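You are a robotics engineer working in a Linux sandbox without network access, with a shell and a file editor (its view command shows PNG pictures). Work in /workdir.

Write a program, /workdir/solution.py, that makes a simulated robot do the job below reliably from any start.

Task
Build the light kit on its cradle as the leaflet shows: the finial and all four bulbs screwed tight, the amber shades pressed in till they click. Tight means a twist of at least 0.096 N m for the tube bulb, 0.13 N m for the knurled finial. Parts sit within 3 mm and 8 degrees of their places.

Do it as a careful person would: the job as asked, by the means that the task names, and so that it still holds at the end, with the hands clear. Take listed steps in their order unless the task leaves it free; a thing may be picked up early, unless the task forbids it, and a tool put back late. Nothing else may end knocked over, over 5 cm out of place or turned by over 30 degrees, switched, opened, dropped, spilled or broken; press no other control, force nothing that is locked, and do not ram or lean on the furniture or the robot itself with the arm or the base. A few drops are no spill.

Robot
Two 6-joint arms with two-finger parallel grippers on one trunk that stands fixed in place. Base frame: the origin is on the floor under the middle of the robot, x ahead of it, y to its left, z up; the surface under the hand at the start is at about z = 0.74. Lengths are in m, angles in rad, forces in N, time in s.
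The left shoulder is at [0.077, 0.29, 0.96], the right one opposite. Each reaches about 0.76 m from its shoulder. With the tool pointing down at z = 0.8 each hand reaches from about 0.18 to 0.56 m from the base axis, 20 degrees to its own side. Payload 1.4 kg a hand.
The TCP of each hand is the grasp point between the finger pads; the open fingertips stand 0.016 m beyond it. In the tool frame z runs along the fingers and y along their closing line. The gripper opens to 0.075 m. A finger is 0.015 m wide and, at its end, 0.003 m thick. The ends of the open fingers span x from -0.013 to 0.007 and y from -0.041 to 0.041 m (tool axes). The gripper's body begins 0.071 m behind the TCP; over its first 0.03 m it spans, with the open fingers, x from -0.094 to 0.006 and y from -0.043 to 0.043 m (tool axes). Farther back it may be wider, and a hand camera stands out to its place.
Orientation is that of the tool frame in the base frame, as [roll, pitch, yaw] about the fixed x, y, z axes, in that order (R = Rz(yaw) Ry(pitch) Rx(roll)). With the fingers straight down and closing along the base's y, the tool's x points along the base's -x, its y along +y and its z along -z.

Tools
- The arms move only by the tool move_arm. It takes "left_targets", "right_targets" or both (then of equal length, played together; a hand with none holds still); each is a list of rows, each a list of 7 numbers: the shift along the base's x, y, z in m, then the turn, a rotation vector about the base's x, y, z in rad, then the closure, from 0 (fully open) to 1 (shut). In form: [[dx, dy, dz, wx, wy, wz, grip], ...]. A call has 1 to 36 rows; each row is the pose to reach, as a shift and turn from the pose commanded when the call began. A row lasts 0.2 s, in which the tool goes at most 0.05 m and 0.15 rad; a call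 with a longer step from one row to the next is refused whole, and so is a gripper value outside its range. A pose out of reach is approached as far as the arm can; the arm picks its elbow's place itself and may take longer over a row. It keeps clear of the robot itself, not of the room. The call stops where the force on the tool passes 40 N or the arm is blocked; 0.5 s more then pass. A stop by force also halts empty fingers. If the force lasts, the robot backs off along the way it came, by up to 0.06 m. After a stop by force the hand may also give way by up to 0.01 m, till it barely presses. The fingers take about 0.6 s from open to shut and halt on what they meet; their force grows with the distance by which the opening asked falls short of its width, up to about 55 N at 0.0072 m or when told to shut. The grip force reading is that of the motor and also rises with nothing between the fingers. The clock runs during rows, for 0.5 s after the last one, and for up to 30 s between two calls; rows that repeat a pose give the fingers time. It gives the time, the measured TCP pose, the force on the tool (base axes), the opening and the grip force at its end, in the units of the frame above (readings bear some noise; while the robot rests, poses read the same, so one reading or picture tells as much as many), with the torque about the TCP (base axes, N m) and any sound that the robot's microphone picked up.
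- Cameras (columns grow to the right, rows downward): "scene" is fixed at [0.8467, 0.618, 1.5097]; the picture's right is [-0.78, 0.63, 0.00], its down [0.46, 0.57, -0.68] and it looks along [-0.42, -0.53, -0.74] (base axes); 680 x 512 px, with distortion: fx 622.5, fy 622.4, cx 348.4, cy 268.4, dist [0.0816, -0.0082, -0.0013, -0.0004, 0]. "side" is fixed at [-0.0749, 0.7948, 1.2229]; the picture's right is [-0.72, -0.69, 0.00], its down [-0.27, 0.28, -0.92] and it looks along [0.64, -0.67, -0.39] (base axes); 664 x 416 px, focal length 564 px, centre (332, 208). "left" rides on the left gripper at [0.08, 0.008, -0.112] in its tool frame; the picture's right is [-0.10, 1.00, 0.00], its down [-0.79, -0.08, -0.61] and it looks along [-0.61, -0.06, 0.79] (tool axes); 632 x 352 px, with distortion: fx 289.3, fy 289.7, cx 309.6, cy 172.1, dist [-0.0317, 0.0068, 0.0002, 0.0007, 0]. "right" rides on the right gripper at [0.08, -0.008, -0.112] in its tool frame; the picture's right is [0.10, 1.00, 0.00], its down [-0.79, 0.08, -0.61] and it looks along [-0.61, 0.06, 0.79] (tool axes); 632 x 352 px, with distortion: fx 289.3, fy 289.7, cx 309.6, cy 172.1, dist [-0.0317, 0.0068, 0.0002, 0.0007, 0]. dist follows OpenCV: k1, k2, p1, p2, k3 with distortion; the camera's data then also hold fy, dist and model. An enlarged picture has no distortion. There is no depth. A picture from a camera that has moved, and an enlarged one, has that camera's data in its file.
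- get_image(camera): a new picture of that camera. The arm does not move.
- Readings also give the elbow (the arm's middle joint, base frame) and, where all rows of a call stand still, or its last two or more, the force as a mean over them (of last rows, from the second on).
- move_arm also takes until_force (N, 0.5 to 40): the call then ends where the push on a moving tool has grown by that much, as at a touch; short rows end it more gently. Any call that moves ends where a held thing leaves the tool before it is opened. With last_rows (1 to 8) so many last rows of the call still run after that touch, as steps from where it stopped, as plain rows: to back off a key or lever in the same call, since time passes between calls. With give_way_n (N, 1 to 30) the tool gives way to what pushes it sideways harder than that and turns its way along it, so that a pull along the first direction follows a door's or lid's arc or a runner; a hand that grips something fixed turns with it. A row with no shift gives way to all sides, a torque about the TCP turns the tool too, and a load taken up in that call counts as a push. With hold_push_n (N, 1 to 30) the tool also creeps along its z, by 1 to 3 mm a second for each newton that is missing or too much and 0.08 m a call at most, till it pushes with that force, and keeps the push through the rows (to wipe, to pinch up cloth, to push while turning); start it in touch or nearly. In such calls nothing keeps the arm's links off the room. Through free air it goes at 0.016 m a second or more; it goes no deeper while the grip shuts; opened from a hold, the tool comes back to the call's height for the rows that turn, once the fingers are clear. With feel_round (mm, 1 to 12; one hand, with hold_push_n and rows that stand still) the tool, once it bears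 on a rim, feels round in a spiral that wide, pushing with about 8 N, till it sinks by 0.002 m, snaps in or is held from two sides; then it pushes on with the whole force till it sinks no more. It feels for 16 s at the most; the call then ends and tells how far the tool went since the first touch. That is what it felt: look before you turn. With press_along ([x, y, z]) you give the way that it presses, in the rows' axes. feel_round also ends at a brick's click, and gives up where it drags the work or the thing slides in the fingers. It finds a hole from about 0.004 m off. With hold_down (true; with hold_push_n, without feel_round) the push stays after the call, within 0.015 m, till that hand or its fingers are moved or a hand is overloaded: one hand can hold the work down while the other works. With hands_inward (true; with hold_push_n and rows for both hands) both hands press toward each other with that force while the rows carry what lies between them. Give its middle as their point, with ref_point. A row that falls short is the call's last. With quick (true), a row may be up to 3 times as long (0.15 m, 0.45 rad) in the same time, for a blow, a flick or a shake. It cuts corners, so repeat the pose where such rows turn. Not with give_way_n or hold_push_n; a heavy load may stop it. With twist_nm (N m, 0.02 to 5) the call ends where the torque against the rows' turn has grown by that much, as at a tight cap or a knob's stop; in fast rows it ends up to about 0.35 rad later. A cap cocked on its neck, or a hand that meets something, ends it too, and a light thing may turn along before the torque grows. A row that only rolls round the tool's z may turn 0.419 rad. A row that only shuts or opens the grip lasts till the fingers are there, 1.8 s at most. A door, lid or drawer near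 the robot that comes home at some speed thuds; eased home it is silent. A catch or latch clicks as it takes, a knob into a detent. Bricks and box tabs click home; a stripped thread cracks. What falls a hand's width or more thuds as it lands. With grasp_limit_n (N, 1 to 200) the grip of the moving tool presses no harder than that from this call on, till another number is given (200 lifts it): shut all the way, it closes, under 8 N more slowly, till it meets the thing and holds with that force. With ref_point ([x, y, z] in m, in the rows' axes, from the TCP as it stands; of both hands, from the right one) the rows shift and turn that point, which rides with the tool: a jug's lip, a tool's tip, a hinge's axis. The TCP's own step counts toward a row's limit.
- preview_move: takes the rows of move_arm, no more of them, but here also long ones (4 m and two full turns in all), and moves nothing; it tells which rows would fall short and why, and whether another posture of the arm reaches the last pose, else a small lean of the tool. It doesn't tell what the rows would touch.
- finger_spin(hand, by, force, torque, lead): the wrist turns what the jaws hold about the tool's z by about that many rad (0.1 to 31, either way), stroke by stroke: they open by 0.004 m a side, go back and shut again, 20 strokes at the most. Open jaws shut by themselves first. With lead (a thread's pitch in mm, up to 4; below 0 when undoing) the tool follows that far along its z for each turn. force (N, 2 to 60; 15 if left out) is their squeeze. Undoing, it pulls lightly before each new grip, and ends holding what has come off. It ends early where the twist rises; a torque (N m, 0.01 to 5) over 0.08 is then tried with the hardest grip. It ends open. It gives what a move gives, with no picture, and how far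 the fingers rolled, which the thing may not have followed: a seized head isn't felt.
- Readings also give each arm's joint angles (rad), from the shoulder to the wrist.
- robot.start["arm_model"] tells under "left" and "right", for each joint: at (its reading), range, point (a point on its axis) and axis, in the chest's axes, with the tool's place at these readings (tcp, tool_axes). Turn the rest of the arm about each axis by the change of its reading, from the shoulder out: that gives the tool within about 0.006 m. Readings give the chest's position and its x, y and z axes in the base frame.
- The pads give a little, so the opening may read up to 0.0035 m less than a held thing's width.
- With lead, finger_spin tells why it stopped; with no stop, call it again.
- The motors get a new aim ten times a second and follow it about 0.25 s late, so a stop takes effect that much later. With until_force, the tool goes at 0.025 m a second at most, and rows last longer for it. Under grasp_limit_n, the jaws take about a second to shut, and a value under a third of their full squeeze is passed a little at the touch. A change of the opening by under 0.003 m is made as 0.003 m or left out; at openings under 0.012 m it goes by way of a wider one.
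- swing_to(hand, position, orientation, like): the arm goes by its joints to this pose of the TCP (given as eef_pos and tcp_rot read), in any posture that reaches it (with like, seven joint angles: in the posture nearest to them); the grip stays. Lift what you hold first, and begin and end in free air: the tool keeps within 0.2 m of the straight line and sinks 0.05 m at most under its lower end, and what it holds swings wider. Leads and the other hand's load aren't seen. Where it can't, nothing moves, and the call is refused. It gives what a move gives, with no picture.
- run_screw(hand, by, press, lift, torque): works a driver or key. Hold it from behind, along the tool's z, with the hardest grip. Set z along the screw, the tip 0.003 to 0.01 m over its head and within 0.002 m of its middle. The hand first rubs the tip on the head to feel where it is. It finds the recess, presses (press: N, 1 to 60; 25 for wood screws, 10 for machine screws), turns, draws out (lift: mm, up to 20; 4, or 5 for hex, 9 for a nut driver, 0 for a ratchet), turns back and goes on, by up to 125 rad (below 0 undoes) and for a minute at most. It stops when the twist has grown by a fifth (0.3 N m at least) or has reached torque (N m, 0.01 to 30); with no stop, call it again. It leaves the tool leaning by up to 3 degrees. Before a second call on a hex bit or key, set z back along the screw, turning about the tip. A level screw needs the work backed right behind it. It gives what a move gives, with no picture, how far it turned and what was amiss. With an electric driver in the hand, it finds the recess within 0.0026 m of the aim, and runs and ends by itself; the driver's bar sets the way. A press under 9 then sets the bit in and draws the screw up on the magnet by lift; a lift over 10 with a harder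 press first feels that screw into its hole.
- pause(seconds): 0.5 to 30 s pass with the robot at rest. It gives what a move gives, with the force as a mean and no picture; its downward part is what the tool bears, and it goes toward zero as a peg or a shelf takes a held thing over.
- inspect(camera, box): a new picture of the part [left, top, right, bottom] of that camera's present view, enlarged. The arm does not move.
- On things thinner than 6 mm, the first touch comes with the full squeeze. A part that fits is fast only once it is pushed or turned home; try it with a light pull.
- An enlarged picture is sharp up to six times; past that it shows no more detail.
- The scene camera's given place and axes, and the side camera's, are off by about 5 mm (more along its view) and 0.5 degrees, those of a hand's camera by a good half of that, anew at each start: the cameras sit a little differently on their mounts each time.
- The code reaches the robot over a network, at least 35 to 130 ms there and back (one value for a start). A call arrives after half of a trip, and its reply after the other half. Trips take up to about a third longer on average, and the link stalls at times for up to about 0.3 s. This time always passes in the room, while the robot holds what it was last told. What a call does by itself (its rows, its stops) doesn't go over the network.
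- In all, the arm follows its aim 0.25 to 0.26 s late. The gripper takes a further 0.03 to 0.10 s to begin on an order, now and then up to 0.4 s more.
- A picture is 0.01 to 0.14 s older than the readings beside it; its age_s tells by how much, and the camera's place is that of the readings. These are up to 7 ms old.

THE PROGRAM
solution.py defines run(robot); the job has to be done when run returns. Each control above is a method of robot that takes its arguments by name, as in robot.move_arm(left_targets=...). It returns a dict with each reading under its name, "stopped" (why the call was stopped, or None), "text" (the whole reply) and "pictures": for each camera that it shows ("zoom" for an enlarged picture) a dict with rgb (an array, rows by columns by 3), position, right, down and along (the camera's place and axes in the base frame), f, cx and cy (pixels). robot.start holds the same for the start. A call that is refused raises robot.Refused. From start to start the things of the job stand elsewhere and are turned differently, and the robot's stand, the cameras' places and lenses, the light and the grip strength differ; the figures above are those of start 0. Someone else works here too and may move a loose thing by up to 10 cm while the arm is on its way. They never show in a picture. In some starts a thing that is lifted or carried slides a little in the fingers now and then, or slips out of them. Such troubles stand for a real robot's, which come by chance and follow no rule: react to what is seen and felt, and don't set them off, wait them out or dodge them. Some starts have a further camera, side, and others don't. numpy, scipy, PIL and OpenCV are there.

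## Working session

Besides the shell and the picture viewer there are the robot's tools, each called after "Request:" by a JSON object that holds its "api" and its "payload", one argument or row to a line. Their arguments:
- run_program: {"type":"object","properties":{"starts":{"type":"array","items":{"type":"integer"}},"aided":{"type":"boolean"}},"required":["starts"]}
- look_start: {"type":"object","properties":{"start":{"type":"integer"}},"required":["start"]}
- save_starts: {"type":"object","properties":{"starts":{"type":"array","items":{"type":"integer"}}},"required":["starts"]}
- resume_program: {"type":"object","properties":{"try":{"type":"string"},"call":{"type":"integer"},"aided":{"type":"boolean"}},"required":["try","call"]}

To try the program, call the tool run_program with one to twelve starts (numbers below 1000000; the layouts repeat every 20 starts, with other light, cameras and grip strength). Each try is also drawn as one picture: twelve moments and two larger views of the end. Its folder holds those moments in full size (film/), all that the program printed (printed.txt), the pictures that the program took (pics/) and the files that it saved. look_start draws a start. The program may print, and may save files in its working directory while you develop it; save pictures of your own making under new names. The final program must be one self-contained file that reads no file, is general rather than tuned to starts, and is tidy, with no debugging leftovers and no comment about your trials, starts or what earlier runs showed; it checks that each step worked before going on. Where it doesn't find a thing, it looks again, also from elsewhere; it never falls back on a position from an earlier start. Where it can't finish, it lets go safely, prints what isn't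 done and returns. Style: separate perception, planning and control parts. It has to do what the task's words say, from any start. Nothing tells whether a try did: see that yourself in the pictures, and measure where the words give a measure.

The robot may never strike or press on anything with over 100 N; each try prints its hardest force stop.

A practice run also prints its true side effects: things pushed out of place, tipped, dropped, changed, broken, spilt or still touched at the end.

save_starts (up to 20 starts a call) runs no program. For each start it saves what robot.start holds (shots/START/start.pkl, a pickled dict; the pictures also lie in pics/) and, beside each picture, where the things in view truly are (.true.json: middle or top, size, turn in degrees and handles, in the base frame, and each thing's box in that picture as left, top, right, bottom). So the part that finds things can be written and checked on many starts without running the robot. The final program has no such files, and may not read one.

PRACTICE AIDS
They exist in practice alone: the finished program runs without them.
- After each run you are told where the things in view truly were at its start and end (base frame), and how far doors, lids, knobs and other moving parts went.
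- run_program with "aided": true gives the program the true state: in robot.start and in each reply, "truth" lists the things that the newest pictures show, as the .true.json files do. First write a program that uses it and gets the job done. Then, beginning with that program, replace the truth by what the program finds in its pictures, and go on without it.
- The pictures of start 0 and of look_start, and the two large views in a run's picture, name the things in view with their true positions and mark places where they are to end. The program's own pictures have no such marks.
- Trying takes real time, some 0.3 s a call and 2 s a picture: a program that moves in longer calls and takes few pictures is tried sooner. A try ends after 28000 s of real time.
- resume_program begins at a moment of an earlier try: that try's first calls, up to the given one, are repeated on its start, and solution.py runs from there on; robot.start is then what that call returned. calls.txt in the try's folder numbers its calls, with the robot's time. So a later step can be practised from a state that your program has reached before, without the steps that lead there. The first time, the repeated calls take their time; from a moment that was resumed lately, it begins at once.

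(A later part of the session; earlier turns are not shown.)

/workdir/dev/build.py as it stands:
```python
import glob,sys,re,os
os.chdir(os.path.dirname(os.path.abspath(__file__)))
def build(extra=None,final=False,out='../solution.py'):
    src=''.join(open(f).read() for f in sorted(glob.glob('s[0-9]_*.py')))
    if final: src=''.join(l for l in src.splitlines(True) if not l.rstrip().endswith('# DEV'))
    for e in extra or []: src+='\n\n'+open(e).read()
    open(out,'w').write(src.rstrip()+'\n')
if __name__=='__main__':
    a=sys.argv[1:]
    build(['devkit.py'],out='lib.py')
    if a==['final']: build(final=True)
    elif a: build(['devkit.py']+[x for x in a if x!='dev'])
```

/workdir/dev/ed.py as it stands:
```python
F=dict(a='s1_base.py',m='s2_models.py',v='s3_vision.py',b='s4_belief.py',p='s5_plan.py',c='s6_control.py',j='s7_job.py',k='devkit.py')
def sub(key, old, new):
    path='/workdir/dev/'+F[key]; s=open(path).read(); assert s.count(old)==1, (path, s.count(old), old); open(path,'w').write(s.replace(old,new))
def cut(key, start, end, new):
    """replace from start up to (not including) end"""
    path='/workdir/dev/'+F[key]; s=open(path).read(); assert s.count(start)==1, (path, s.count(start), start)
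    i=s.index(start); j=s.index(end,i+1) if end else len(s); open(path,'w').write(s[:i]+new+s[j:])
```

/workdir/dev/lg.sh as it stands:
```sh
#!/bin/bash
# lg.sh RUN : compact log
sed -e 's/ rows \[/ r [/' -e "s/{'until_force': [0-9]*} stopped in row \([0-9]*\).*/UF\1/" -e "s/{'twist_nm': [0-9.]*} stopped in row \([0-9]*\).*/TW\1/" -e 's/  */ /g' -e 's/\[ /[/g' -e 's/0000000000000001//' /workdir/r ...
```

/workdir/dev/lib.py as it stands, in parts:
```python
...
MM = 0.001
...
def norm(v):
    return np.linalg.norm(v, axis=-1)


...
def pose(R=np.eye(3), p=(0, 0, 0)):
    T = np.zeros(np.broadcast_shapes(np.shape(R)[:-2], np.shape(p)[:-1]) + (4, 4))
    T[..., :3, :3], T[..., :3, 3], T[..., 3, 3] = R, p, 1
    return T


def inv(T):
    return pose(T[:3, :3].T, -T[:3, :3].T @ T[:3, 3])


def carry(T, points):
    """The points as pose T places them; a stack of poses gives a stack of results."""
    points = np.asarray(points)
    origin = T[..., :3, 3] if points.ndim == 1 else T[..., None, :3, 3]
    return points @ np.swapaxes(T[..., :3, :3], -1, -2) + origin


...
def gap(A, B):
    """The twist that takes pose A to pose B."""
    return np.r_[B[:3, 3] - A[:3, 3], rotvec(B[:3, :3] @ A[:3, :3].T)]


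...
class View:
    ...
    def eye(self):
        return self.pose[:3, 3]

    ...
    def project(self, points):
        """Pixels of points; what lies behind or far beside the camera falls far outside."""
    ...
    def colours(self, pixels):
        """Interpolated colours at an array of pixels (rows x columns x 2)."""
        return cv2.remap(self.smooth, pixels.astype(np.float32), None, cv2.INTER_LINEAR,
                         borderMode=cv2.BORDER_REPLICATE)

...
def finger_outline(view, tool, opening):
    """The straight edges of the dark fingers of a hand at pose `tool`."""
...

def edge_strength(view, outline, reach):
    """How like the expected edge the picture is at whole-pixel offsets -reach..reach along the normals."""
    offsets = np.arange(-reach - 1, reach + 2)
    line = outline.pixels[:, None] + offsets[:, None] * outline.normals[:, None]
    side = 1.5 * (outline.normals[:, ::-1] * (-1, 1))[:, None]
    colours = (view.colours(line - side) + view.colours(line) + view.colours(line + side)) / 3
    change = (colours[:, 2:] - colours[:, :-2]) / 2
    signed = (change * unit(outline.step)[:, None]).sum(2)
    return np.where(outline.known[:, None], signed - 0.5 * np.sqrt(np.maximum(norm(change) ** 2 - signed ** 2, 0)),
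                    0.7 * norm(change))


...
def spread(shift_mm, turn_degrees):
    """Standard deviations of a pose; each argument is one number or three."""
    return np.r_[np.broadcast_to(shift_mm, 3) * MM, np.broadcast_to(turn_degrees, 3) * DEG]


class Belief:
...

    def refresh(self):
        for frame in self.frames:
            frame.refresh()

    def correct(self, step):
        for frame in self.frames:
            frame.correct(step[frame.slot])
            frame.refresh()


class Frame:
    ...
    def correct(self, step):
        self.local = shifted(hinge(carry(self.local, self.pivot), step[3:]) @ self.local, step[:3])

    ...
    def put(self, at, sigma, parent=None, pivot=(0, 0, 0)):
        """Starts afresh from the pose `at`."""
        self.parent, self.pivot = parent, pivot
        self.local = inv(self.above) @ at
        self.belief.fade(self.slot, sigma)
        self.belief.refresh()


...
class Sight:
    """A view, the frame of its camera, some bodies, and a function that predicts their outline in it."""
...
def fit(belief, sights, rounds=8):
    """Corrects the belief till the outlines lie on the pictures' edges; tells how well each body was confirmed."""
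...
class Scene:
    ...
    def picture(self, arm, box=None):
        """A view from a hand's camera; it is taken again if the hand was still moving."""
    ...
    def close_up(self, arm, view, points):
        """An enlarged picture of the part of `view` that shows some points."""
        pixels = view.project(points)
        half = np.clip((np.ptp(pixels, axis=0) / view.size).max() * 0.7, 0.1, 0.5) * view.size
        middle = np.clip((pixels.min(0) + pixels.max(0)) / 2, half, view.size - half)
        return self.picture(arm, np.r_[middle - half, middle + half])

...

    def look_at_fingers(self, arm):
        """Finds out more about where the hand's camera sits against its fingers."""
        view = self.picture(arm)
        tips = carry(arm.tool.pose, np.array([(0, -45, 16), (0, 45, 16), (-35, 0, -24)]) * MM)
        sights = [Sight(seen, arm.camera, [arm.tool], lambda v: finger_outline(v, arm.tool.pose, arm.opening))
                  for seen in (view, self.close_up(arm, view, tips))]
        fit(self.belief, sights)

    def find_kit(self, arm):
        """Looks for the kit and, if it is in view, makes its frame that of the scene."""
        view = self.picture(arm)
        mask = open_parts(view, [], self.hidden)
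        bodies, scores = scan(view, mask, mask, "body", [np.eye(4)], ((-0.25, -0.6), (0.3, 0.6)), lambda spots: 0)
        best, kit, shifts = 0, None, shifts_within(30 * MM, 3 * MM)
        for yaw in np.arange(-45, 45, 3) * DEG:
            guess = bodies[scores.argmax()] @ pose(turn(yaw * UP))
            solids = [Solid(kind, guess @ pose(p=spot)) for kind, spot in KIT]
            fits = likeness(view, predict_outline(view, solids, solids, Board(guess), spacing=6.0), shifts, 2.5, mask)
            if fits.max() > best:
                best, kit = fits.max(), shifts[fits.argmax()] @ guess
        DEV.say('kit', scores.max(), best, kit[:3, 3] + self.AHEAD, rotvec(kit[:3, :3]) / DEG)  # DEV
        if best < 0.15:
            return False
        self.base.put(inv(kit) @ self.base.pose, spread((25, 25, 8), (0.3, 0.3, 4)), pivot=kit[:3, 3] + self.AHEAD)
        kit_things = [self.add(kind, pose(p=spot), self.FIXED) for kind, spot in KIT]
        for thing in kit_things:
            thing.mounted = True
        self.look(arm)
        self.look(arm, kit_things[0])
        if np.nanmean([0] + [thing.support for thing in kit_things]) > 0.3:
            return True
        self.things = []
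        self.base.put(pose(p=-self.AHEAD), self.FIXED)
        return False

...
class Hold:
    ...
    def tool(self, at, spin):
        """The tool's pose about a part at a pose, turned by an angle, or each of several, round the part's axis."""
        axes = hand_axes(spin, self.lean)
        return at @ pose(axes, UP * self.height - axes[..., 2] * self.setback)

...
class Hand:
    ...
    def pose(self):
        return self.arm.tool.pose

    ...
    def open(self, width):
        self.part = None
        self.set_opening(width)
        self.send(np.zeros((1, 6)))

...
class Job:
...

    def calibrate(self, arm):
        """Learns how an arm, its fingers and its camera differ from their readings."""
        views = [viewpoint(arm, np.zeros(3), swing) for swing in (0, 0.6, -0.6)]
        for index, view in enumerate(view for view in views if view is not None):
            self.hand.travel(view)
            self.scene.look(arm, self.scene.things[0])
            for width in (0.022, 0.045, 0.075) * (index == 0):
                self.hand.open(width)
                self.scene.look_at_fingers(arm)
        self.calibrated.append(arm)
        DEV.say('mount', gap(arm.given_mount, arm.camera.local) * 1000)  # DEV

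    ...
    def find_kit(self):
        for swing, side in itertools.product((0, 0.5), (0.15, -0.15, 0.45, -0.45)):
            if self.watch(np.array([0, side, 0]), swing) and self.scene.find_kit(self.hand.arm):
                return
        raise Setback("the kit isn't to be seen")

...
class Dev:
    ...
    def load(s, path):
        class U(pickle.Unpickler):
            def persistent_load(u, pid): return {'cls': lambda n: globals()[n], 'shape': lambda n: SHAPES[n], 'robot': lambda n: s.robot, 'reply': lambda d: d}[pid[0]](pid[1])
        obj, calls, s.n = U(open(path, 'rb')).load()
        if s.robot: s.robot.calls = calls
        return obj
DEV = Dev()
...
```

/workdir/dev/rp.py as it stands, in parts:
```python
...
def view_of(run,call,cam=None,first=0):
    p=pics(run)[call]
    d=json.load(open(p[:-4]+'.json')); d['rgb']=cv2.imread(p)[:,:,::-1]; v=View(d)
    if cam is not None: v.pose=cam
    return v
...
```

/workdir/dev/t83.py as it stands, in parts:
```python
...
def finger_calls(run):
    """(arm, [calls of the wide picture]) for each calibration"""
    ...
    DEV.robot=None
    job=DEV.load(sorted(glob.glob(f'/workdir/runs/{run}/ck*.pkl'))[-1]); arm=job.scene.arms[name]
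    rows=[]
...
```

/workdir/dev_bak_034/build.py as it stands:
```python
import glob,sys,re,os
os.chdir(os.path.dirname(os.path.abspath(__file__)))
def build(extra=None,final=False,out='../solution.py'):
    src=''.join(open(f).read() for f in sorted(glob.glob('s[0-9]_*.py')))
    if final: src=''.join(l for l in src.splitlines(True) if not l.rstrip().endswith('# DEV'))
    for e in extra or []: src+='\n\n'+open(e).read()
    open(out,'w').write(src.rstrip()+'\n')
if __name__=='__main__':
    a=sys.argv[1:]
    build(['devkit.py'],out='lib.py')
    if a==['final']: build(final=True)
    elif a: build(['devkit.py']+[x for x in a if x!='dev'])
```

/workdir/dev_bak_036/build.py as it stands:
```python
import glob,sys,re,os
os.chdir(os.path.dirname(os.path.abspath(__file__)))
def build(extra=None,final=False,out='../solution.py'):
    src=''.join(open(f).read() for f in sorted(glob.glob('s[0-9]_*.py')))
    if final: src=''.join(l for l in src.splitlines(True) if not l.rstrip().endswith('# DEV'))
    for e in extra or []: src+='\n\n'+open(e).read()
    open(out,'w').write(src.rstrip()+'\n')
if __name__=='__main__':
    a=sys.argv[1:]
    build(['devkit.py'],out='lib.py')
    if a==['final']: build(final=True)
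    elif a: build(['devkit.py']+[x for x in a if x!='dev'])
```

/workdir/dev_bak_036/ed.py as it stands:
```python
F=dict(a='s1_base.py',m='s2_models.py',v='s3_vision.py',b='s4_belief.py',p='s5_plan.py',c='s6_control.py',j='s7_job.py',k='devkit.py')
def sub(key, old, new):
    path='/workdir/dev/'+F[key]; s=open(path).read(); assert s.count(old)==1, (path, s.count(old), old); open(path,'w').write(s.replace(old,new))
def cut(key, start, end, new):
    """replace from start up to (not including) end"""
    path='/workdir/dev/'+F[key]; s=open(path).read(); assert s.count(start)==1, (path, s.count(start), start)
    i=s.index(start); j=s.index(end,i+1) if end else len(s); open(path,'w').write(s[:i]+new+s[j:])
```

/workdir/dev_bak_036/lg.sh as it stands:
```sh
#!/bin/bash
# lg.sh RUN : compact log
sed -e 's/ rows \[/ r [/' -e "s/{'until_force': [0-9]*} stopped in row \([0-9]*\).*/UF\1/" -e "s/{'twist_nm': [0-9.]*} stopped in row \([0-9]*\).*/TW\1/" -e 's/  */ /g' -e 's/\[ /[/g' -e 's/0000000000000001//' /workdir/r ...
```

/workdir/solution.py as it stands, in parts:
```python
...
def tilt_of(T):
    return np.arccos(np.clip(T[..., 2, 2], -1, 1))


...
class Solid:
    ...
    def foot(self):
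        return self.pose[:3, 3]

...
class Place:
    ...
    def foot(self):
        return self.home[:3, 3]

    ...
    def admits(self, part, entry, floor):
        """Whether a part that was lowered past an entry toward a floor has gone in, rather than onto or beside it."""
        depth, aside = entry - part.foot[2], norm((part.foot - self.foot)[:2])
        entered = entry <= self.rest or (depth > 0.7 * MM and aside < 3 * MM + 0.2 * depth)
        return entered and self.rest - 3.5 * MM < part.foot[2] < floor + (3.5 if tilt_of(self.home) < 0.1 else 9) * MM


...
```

```bash
cd /workdir/dev; cat > e4.py <<'E'
from ed import *
cut('b','''    def look_at_fingers(self, arm):''','''    def find_kit(self, arm):''','''    def look_at_fingers(self, arm):
        """A wide and an enlarged sight of a hand's fingers at their present opening."""
        view, opening = self.picture(arm), arm.opening
        tips = carry(arm.tool.pose, np.array([(0, -45, 16), (0, 45, 16), (-35, 0, -24)]) * MM)
        return [Sight(seen, arm.camera, [arm.tool], lambda v: finger_outline(v, arm.tool.pose, opening))
                for seen in (view, self.close_up(arm, view, tips))]

    def find_mount(self, arm, looks):
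        """Finds out where a hand's camera sits against its fingers, from several looks at them."""
        shifts, scores = np.array(list(itertools.product(np.arange(-12, 13) * MM, repeat=3))), 0
        for wide, _ in looks:
            wide.view.pose = arm.camera.pose
            scores += darkness(wide.view, wide.predict(wide.view), -shifts @ arm.tool.pose[:3, :3].T)
        DEV.scores = shifts, scores  # DEV
        self.belief.observe(arm.camera.slot[:3], shifts[scores.argmax()], MM)
        return fit(self.belief, sum(looks, []))

''')
sub('b','''    def refresh(self):
        for frame in self.frames:''','''    def observe(self, slot, step, sigma):
        """Takes in a direct measurement of some corrections."""
        gain = self.cov[:, slot] @ np.linalg.inv(self.cov[np.ix_(slot, slot)] + sigma ** 2 * np.eye(len(slot)))
        self.cov = self.cov - gain @ self.cov[slot]
        self.correct(gain @ step)

    def refresh(self):
        for frame in self.frames:''')
sub('v','''def edge_strength(view, outline, reach):''','''def darkness(view, outline, shifts):
    """How well the picture shows something dark within the outline, after each of a stack of shifts."""
    pixels = view.project(outline.points + shifts[:, None])
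    inner, outer = (view.colours(pixels + side * outline.normals).max(2) for side in (-2, 2))
    return np.clip((outer - inner) / (outer + inner + 20), -0.1, 0.25).sum(1)


def edge_strength(view, outline, reach):''')
sub('j','''            for width in (0.022, 0.045, 0.075) * (index == 0):
                self.hand.open(width)
                self.scene.look_at_fingers(arm)
''','''            if index == 0:
                self.scene.find_mount(arm, [self.show_fingers(width) for width in (0.022, 0.045, 0.075)])
''')
sub('j','''    def calibrate(self, arm):''','''    def show_fingers(self, width):
        self.hand.open(width)
        return self.scene.look_at_fingers(self.hand.arm)

    def calibrate(self, arm):''')
E
PYTHONPATH=. python3 e4.py; python3 build.py >/dev/null; cat > t90.py <<'E'
from t83 import *
import time
DEV.robot=None
for run in sys.argv[1:]:
    for name,cs in finger_calls(run):
        job=DEV.load(sorted(glob.glob(f'/workdir/runs/{run}/ck*.pkl'))[-1]); sc=job.scene; arm=sc.arms[name]
        old=gap(arm.given_mount,arm.camera.local)*1000
        arm.camera.put(arm.tool.pose@arm.given_mount,spread(4,.3),arm.tool)
        L=[[Sight(view_of(run,c),arm.camera,[arm.tool],lambda v,w=w: finger_outline(v,arm.tool.pose,w)) for c in cs[2*k:2*k+2]] for k,w in enumerate((.022,.045,.075))]
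        t=time.time(); conf=sc.find_mount(arm,L); sh,s=DEV.scores; b=s.argmax(); far=norm(sh-sh[b])>4.5*MM
        print(run,name[0],'old',old[:3].round(1),'coarse',sh[b]*1000,'new',(gap(arm.given_mount,arm.camera.local)*1000)[:3].round(1),'score %.0f rival %.0f sup %.2f %.1fs'%(s[b],s[far].max(),conf[arm.tool].mean(),time.time()-t))
E
python3 t90.py $(cd ../runs; ls -d 036_start*) > ../tmp/f1.txt & python3 t90.py $(cd ../runs; ls -d 035_start*) > ../tmp/f2.txt; wait; cat ../tmp/f1.txt ../tmp/f2.txt
```

```text
036_start100 l old [-0.7 -2.3  0.3] coarse [-1. -3.  3.] new [-0.7 -2.4  0.9] score 58 rival 55 sup 0.97 1.1s
036_start100 r old [-2.   0.5  2.9] coarse [-2.  1.  4.] new [-1.9  0.5  3.1] score 58 rival 56 sup 0.98 1.2s
036_start101 l old [ 4.2 -1.4 -2.3] coarse [ 4. -2. -1.] new [ 3.9 -1.8 -1.3] score 58 rival 55 sup 0.98 1.2s
036_start101 r old [-2.1 -2.2  0.7] coarse [-3. -2.  3.] new [-2.5 -2.1  1.3] score 59 rival 57 sup 0.98 0.9s
036_start102 l old [2.4 0.3 0.4] coarse [2. 0. 2.] new [2.3 0.3 1.5] score 58 rival 55 sup 0.94 1.2s
036_start102 r old [ 3.   0.7 -4.7] coarse [ 3.  1. -4.] new [ 2.6  0.8 -4.1] score 59 rival 55 sup 0.98 0.9s
036_start103 l old [-1.  -0.8  2.6] coarse [-1. -1.  3.] new [-1.1 -0.7  3.2] score 58 rival 55 sup 0.99 0.9s
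036_start103 r old [-2.9 -0.8  2.8] coarse [-3. -1.  4.] new [-2.9 -0.9  3. ] score 57 rival 55 sup 0.97 1.2s
036_start92 l old [ 0.4  0.1 -1.5] coarse [1. 0. 0.] new [ 0.7 -0.  -1.2] score 57 rival 55 sup 0.96 1.1s
036_start92 r old [ 1.7  0.5 -0.3] coarse [2. 1. 0.] new [ 2.   0.5 -0.5] score 58 rival 55 sup 0.98 1.2s
036_start93 l old [-2.2  2.7 -0. ] coarse [-2.  3.  0.] new [-2.3  2.8  0.4] score 58 rival 55 sup 0.98 1.2s
036_start93 r old [-0.2 -0.4  1.1] coarse [0. 0. 2.] new [ 0.2 -0.4  0.8] score 58 rival 54 sup 0.97 1.2s
036_start94 l old [ 2.7  0.  -2.1] coarse [ 3.  0. -2.] new [ 2.6 -0.1 -1.6] score 57 rival 56 sup 0.95 0.9s
036_start94 r old [ 1.2 -1.5  0.7] coarse [ 1. -2.  2.] new [ 0.7 -1.5  1.6] score 58 rival 53 sup 0.97 1.4s
036_start95 l old [-0.1  0.1  1.9] coarse [0. 0. 2.] new [0.1 0.2 1.7] score 58 rival 55 sup 0.98 0.8s
036_start95 r old [-2.  -0.4 -0.1] coarse [-1. -1. -1.] new [-1.3 -0.6 -0.9] score 58 rival 55 sup 0.99 0.9s
036_start96 l old [ 3.5  2.  -3.1] coarse [ 3.  3. -3.] new [ 3.7  2.2 -3.2] score 58 rival 55 sup 0.97 0.8s
036_start96 r old [-1.2  0.1  0.5] coarse [-1.  0.  1.] new [-1.3 -0.   1.1] score 57 rival 55 sup 0.95 0.8s
036_start97 l old [-2.   0.8  2. ] coarse [-2.  1.  2.] new [-2.4  0.8  2.8] score 59 rival 57 sup 0.98 0.8s
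036_start98 l old [-4.6 -0.5  5.3] coarse [-3. -1.  4.] new [-4.5 -0.7  5.3] score 59 rival 57 sup 0.98 0.8s
036_start98 r old [ 4.4 -0.3 -2.8] coarse [ 5. -1. -3.] new [ 4.3 -0.5 -2.5] score 53 rival 51 sup 0.94 0.9s
036_start99 l old [-1.6 -0.6  6. ] coarse [-1. -1.  7.] new [-1.4 -0.7  6.1] score 58 rival 54 sup 0.98 0.8s
036_start99 r old [-1.4 -1.8  5.7] coarse [-8.  5.  3.] new [-7.5  4.9  2.6] score 58 rival 52 sup 0.97 0.8s
035_start40 l old [-2.2 -0.1 -0.1] coarse [-2. -1.  0.] new [-2.2 -0.3  0.1] score 58 rival 55 sup 0.99 1.0s
035_start41 l old [ 1.9 -0.7  0. ] coarse [ 2. -1.  0.] new [ 1.8 -0.7  0.1] score 59 rival 56 sup 0.99 0.9s
035_start41 r old [1.4 1.6 0.3] coarse [1. 1. 2.] new [1.  1.5 1. ] score 59 rival 56 sup 1.00 1.1s
035_start42 l old [ 1.7 -1.9  0.4] coarse [ 2. -1.  0.] new [ 1.5 -1.8  0.8] score 58 rival 55 sup 0.99 1.0s
035_start43 l old [2.5 1.7 2.1] coarse [3. 1. 3.] new [2.8 1.6 1.9] score 57 rival 54 sup 0.95 0.9s
035_start60 l old [-1.3 -0.9  0.5] coarse [-1. -1.  1.] new [-1.4 -0.9  0.2] score 58 rival 55 sup 0.98 0.9s
035_start61 l old [-2.   2.   5.4] coarse [-2.  2.  6.] new [-1.7  2.1  5.2] score 58 rival 54 sup 0.98 1.1s
035_start62 l old [ 1.1  0.  -2.6] coarse [ 2.  0. -5.] new [ 1.6  0.  -3.3] score 58 rival 55 sup 0.99 0.9s
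035_start63 l old [-4.8  0.3  4.7] coarse [-5.  0.  6.] new [-4.8  0.3  4.9] score 58 rival 55 sup 0.98 1.1s
035_start63 r old [-1.   0.7  6.3] coarse [-1.  1.  5.] new [-1.5  1.   6.9] score 59 rival 58 sup 0.97 1.0s
035_start64 l old [0.7 2.8 3.4] coarse [0. 3. 5.] new [0.2 2.8 4.3] score 57 rival 53 sup 0.96 1.1s
035_start65 l old [ 0.2 -3.  -0.7] coarse [ 0. -4.  2.] new [ 0.  -3.5 -0.2] score 57 rival 55 sup 0.98 1.3s
035_start65 r old [1.2 0.3 0.7] coarse [2. 0. 0.] new [1.1 0.3 0.9] score 59 rival 57 sup 0.99 1.3s
035_start66 l old [ 0.9 -0.4 -0.6] coarse [ 1.  0. -1.] new [ 0.7 -0.2 -0.7] score 58 rival 55 sup 0.98 1.1s
035_start67 l old [-3.2 -2.4  3.8] coarse [-3. -3.  4.] new [-3.3 -2.6  4.1] score 58 rival 54 sup 0.98 0.9s
```

```bash
cd /workdir/dev; sed -i 's/(outer + inner + 20), -0.1, 0.25)/(outer + inner + 20), -0.1, 0.4)/' s3_vision.py; sed -i 's/shifts\[scores.argmax()\], MM)/shifts[scores.argmax()], 1.5 * MM)/' s4_belief.py; python3 build.py >/dev/null; python3 t90.py $(cd ../runs; ls -d 036_start*) > ../tmp/f1.txt & python3 t90.py $(cd ../runs; ls -d 035_start*) > ../tmp/f2.txt; wait; cat ../tmp/f1.txt ../tmp/f2.txt | cut -c5-
```

```text
start100 l old [-0.7 -2.3  0.3] coarse [-1. -3.  3.] new [-0.6 -2.4  0.7] score 85 rival 78 sup 0.97 1.4s
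start100 r old [-2.   0.5  2.9] coarse [-2.  1.  4.] new [-1.8  0.4  3. ] score 89 rival 79 sup 0.98 0.9s
start101 l old [ 4.2 -1.4 -2.3] coarse [ 4. -2. -1.] new [ 3.9 -1.8 -1.3] score 89 rival 81 sup 0.98 1.1s
start101 r old [-2.1 -2.2  0.7] coarse [-3. -2.  2.] new [-2.4 -2.1  1.1] score 89 rival 83 sup 0.98 0.9s
start102 l old [2.4 0.3 0.4] coarse [2. 0. 2.] new [2.3 0.3 1.5] score 88 rival 80 sup 0.95 0.9s
start102 r old [ 3.   0.7 -4.7] coarse [ 3.  1. -4.] new [ 2.6  0.8 -4.1] score 90 rival 81 sup 0.98 1.0s
start103 l old [-1.  -0.8  2.6] coarse [-1. -1.  3.] new [-1.1 -0.7  3.2] score 87 rival 81 sup 0.99 1.0s
start103 r old [-2.9 -0.8  2.8] coarse [-3. -1.  3.] new [-2.8 -0.9  2.9] score 85 rival 73 sup 0.96 1.0s
start92 l old [ 0.4  0.1 -1.5] coarse [ 1.  0. -1.] new [ 0.8 -0.  -1.4] score 86 rival 81 sup 0.96 1.2s
start92 r old [ 1.7  0.5 -0.3] coarse [2. 1. 0.] new [ 2.   0.5 -0.5] score 87 rival 78 sup 0.98 1.1s
start93 l old [-2.2  2.7 -0. ] coarse [-2.  3.  0.] new [-2.3  2.8  0.5] score 88 rival 81 sup 0.98 1.1s
start93 r old [-0.2 -0.4  1.1] coarse [0. 0. 2.] new [ 0.3 -0.4  0.7] score 84 rival 75 sup 0.97 1.1s
start94 l old [ 2.7  0.  -2.1] coarse [2. 0. 0.] new [ 2.6 -0.1 -1.4] score 85 rival 81 sup 0.95 1.3s
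start94 r old [ 1.2 -1.5  0.7] coarse [ 1. -2.  2.] new [ 0.7 -1.5  1.6] score 88 rival 74 sup 0.97 1.0s
start95 l old [-0.1  0.1  1.9] coarse [0. 0. 2.] new [0.1 0.2 1.7] score 87 rival 80 sup 0.98 0.9s
start95 r old [-2.  -0.4 -0.1] coarse [-2. -1.  1.] new [-1.4 -0.6 -0.7] score 87 rival 81 sup 0.99 0.9s
start96 l old [ 3.5  2.  -3.1] coarse [ 3.  3. -3.] new [ 3.8  2.1 -3.2] score 89 rival 81 sup 0.98 0.7s
start96 r old [-1.2  0.1  0.5] coarse [-1.  0.  1.] new [-1.3 -0.   1.1] score 85 rival 80 sup 0.95 0.8s
start97 l old [-2.   0.8  2. ] coarse [-3.  1.  4.] new [-2.5  0.8  3. ] score 90 rival 81 sup 0.98 0.8s
start98 l old [-4.6 -0.5  5.3] coarse [-4. -1.  6.] new [-4.7 -0.7  5.6] score 90 rival 79 sup 0.98 0.8s
start98 r old [ 4.4 -0.3 -2.8] coarse [ 5. -1. -3.] new [ 4.3 -0.4 -2.5] score 78 rival 71 sup 0.93 0.8s
start99 l old [-1.6 -0.6  6. ] coarse [-1. -1.  7.] new [-1.4 -0.7  6. ] score 85 rival 78 sup 0.98 0.7s
start99 r old [-1.4 -1.8  5.7] coarse [-8.  5.  3.] new [-7.5  4.9  2.6] score 86 rival 75 sup 0.97 0.8s
start40 l old [-2.2 -0.1 -0.1] coarse [-2. -1.  0.] new [-2.2 -0.2  0.1] score 87 rival 80 sup 0.99 1.2s
start41 l old [ 1.9 -0.7  0. ] coarse [ 2. -1.  0.] new [ 1.8 -0.7  0.1] score 89 rival 83 sup 0.99 1.4s
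start41 r old [1.4 1.6 0.3] coarse [1. 1. 2.] new [1.  1.5 0.9] score 91 rival 83 sup 1.00 1.2s
start42 l old [ 1.7 -1.9  0.4] coarse [ 1. -1.  2.] new [ 1.5 -1.9  1. ] score 89 rival 84 sup 0.99 1.2s
start43 l old [2.5 1.7 2.1] coarse [3. 2. 2.] new [2.8 1.8 1.8] score 85 rival 79 sup 0.95 1.1s
start60 l old [-1.3 -0.9  0.5] coarse [-1. -1.  0.] new [-1.4 -0.9  0. ] score 88 rival 81 sup 0.98 1.1s
start61 l old [-2.   2.   5.4] coarse [-2.  2.  6.] new [-1.7  2.1  5.1] score 87 rival 79 sup 0.98 0.9s
start62 l old [ 1.1  0.  -2.6] coarse [ 1.  0. -3.] new [ 1.5  0.1 -3. ] score 86 rival 77 sup 0.98 1.0s
start63 l old [-4.8  0.3  4.7] coarse [-5.  0.  6.] new [-4.7  0.4  4.9] score 88 rival 77 sup 0.98 1.2s
start63 r old [-1.   0.7  6.3] coarse [-2.  1.  7.] new [-1.6  1.   7.2] score 89 rival 76 sup 0.97 1.2s
start64 l old [0.7 2.8 3.4] coarse [0. 3. 4.] new [0.3 2.8 4.1] score 86 rival 78 sup 0.96 1.1s
start65 l old [ 0.2 -3.  -0.7] coarse [ 0. -4.  1.] new [ 0.  -3.4 -0.4] score 87 rival 79 sup 0.98 1.0s
start65 r old [1.2 0.3 0.7] coarse [1. 0. 1.] new [1.  0.3 1. ] score 91 rival 80 sup 0.99 1.0s
start66 l old [ 0.9 -0.4 -0.6] coarse [ 1.  0. -1.] new [ 0.7 -0.3 -0.7] score 89 rival 81 sup 0.98 1.1s
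start67 l old [-3.2 -2.4  3.8] coarse [-4. -3.  5.] new [-3.4 -2.5  4.2] score 88 rival 77 sup 0.98 0.9s
```

```bash
cd /workdir/dev; sed -i '/DEV.scores = /d' s4_belief.py; sed -i 's/        return fit(self.belief, sum(looks, \[\]))/        fit(self.belief, [sight for look in looks for sight in look])/' s4_belief.py; ./lg.sh 036_start98 150 | sed -n 192,240p; ./lg.sh 036_start95 150 | sed -n 294,312p
```

```text
[461 656s] line [-0.37 -0.77 0.56 1.18 -2.42 -2.4 ]
[466 662s] held #112 sleeve [-113.3 136.1 35.2] tilt [-0.4 0.1] sup 0.75
[477 676s] over #114 sleeve [-73.9 -74.3 88.4] tilt [0.1 0. ] sup 0.76
[478 677s] l 5 r [-74.92 -73.23 117.14] F [-0.1 -0.7 0.1] T [-0.01 0.01 0.03] w 25.2 g 14 UF2
[479 678s] l 5 r [-77.1 -72.08 116.4 ] F [-2. 0.7 0.3] T [0.02 0.02 0.01] w 25.2 g 14 UF2
[479 678s] down #114 sleeve [-74.7 -73.5 84. ] tilt [0.2 -0.1] sup 0.76
[493 690s] unsettled [-0.55 -0.51 0.58 -3.48 -0. -1.69] [-0.68 -0.7 2.72 -3.27 -4.72 -0.63]
[493 690s] over #116 sleeve [-75. -72.9 88.2] tilt [0. -0.2] sup 0.66
[494 693s] l 5 r [-77.73 -71.79 87.56] F [-1.3 1.2 0.4] T [-0.03 -0.03 0.01] w 25.2 g 14 UF5
[495 694s] l 2 r [-77.79 -71.67 86.28] F [0.4 0. 0.1] T [0.01 -0.09 -0.02] w 25.2 g 14 UF2
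[496 696s] l 2 r [-77.64 -71.23 86.05] F [0.2 -0.6 -0.1] T [-0.02 -0.06 0.02] w 25.2 g 14 UF2
[496 696s] down #116 sleeve [-75.7 -72.4 54. ] tilt [-0.2 -0.1] sup 0.66
[505 704s] over #118 sleeve [-74.8 -74.6 89.4] tilt [-0.1 0.1] sup 0.71
[506 705s] l 5 r [-76.74 -73.65 116.32] F [-0.7 0.4 -0.4] T [-0.01 0.03 0. ] w 25.2 g 14 UF2
[507 706s] l 5 r [-76.93 -73.25 115.58] F [0. 0. -0.3] T [0. -0.03 -0.02] w 25.2 g 14 UF2
[507 706s] down #118 sleeve [-75.3 -74.4 83.7] tilt [0.1 -0. ] sup 0.71
[516 714s] over #120 sleeve [-76.7 -72.4 90.3] tilt [-0.2 0. ] sup 0.68
[517 716s] l 5 r [-77.84 -72.08 90.15] F [-0.1 0.7 -2.1] T [0. -0.07 -0.01] w 25.2 g 14 UF5
[518 718s] l 2 r [-77.77 -71.95 89.13] F [-1.2 -0.8 -1.6] T [-0.02 -0.12 -0.01] w 25.2 g 14 UF2
[519 719s] l 2 r [-77.66 -71.87 88.82] F [0.4 -1. -0.3] T [0.03 -0.03 -0.03] w 25.2 g 14 UF2
[519 719s] down #120 sleeve [-76.1 -73.2 57.2] tilt [-0.2 0.3] sup 0.68
[528 727s] over #122 sleeve [-72.9 -75.1 89.3] tilt [-0.3 0.2] sup 0.64
[529 728s] l 5 r [-73.96 -73.23 116.17] F [0.1 0.7 -0.6] T [0.01 -0.03 0.04] w 25.2 g 14 UF2
[530 730s] l 5 r [-74.35 -73.41 116.08] F [-0.7 -0.3 -0.3] T [0.01 -0.03 0. ] w 25.2 g 14 UF2
[530 730s] down #122 sleeve [-73. -74.5 84.6] tilt [-0.1 0. ] sup 0.64
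Setback: the sleeve doesn't go down onto the near right sleeve
[541 740s] over #124 sleeve [-110.8 136.7 11.8] tilt [-0.1 -0.3] sup 0.68
[542 742s] l 2 r [-111.78 136.6 33.32] F [-0.2 -0.3 0.3] T [-0.06 -0.03 -0.01] w 25.2 g 14 UF2
[543 743s] l 1 r [-111.48 136.08 33.22] F [0.4 0.1 0.5] T [-0.02 0. 0.04] w 25.2 g 14 UF1
[543 743s] down #124 sleeve [-109.1 136.3 1.5] tilt [-0.5 -0.2] sup 0.68
[547 746s] seen #125 sleeve [-109.3 136.3 0. ] tilt [-0.1 0. ] sup 0.95
[547 746s] PLAN near right sleeve left [-109. 136.] c0.20 h24 l20 b10 10/20 -30/20 [-125. 70.]
[550 749s] seen #126 sleeve [-109.3 136.3 0. ] tilt [-0.1 0. ] sup 0.98
[554 753s] seen #127 sleeve [-109.3 136.3 0. ] tilt [-0.2 0. ] sup 0.89
[554 753s] line [0.7 0.34 -1.11 1.34 -7.5 2.41]
[559 758s] held #128 sleeve [-112. 136.5 36.7] tilt [-0.5 -0.1] sup 0.77
[569 771s] over #130 sleeve [-74.9 -74.4 88. ] tilt [0.1 0.1] sup 0.76
[570 772s] l 5 r [-76.75 -72.72 117.07] F [0.1 0.2 0.1] T [-0.01 0.01 0.06] w 25.2 g 14 UF2
[571 773s] l 5 r [-77.65 -72.25 116.19] F [0.3 -0.5 -0.6] T [0. 0.01 0. ] w 25.2 g 14 UF2
[571 773s] down #130 sleeve [-74.3 -74.2 84.2] tilt [0.1 -0. ] sup 0.76
[579 779s] over #132 sleeve [-75.6 -73.2 90.7] tilt [-0.2 0.1] sup 0.76
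[580 782s] l 5 r [-78.78 -71.61 81.35] F [-0.1 0.4 -0.4] T [0.03 0.01 -0.03] w 25.2 g 14 UF5
[582 784s] down #132 sleeve [-75. -73.6 50.2] tilt [-0.3 0.1] sup 0.76
[586 786s] seen #133 sleeve [-74.5 -73.9 48.9] tilt [-0. 0.3] sup 0.87
Done: near right sleeve
[586 786s] PLAN near left sleeve left [-110. 194.] c0.21 h24 l20 b10 -10/20 -10/20 [-115. 100.]
[589 791s] seen #134 sleeve [-110.5 193.9 -0.2] tilt [-0.1 -0. ] sup 1.00
[593 796s] seen #135 sleeve [-110.5 193.9 -0.1] tilt [-0.2 0. ] sup 0.79
[593 796s] line [-0.22 -0.67 0.39 0.26 -1.83 -2.7 ]
[677 903s] stroke 99.0 twist 0.02 0.00 w 31.1 z 75.9 sup 0.75
[684 915s] stroke 99.0 twist 0.01 0.00 w 30.8 z 75.2 sup 0.83
[693 929s] stroke 99.0 twist 0.05 0.00 w 31.1 z 74.5 sup 0.81
[700 941s] stroke 99.0 twist 0.05 0.00 w 30.8 z 73.9 sup 0.70
[707 954s] stroke 98.0 twist 0.05 0.00 w 30.8 z 73.3 sup 0.77
[714 966s] stroke 99.0 twist 0.07 0.00 w 31.1 z 72.5 sup 0.84
[722 978s] stroke 99.0 twist -0.01 0.00 w 30.6 z 72.0 sup 0.83
[729 991s] stroke 99.0 twist 0.03 0.00 w 31.1 z 71.3 sup 0.84
[736 1003s] stroke 99.0 twist -0.01 0.00 w 30.8 z 70.4 sup 0.86
[743 1015s] stroke 99.0 twist 0.02 0.00 w 31.1 z 69.6 sup 0.90
[749 1025s] l 14 r [71.22 -74.96 116.58] F [-0.8 0.1 -0.7] T [0.08 -0.04 -0.19] w 30.8 g 16 TW6
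0.18 0.15 0.19 0.40 [753 1029s] stroke 43.0 twist 0.40 0.40 w 31.1 z 69.4 sup 0.84
Done: far right bulb
[757 1034s] PLAN far left bulb left [-109. -251.] c1.43 h46 l35 b0 -55/35 -5/35 [-55. 45.]
[760 1041s] seen #160 bulb [-109.5 -251.3 3.4] tilt [0. 0.] sup 0.85
[763 1045s] seen #161 bulb [-109.5 -251.4 3.4] tilt [0. 0.] sup 0.70
[763 1045s] line [1.77 1.05 -0. -2.79 -0.36 2.35]
[769 1051s] held #162 bulb [-110.8 -251.3 34.3] tilt [0. -0.2] sup 0.58
[784 1069s] unsettled [1.54 0.08 3.08 -0.43 -9.23 1.19] [-1.18 2.44 -3.84 3.01 7.88 4.09]
```

```bash
cd /workdir/dev; cat > e5.py <<'E'
from ed import *
sub('p','''        return entered and self.rest - 3.5 * MM < part.foot[2] < floor + (3.5 if tilt_of(self.home) < 0.1 else 9) * MM
''','''        drop = np.clip(0.35 * depth, 3.5 * MM, 10 * MM) if tilt_of(self.home) < 0.1 else 9 * MM    # it may fall so far
        return entered and self.rest - 3.5 * MM < part.foot[2] < floor + drop
''')
E
PYTHONPATH=. python3 e5.py; awk 'length>120 && !/# DEV/ {print FILENAME": "FNR}' s[1-7]*.py; cd ..; python3 dev/build.py dev; python3 -m pyflakes solution.py 2>/dev/null | head; tail -5 solution.py; df -h /workdir | tail -1
```

```text
    for y in (.296, .354, .412, .47): add('sleeve', .413, y); add('peg', .413, y)
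    for y in (.035, -.028, -.091, -.154): add('bulb', .413, y, .003); add('holder', .413, y)
    for x in (.498, .593):
        for y in (.335, .43): add('shade', x, y)
    return parts
/dev/vda        252G  6.9G   75G   9% /
```

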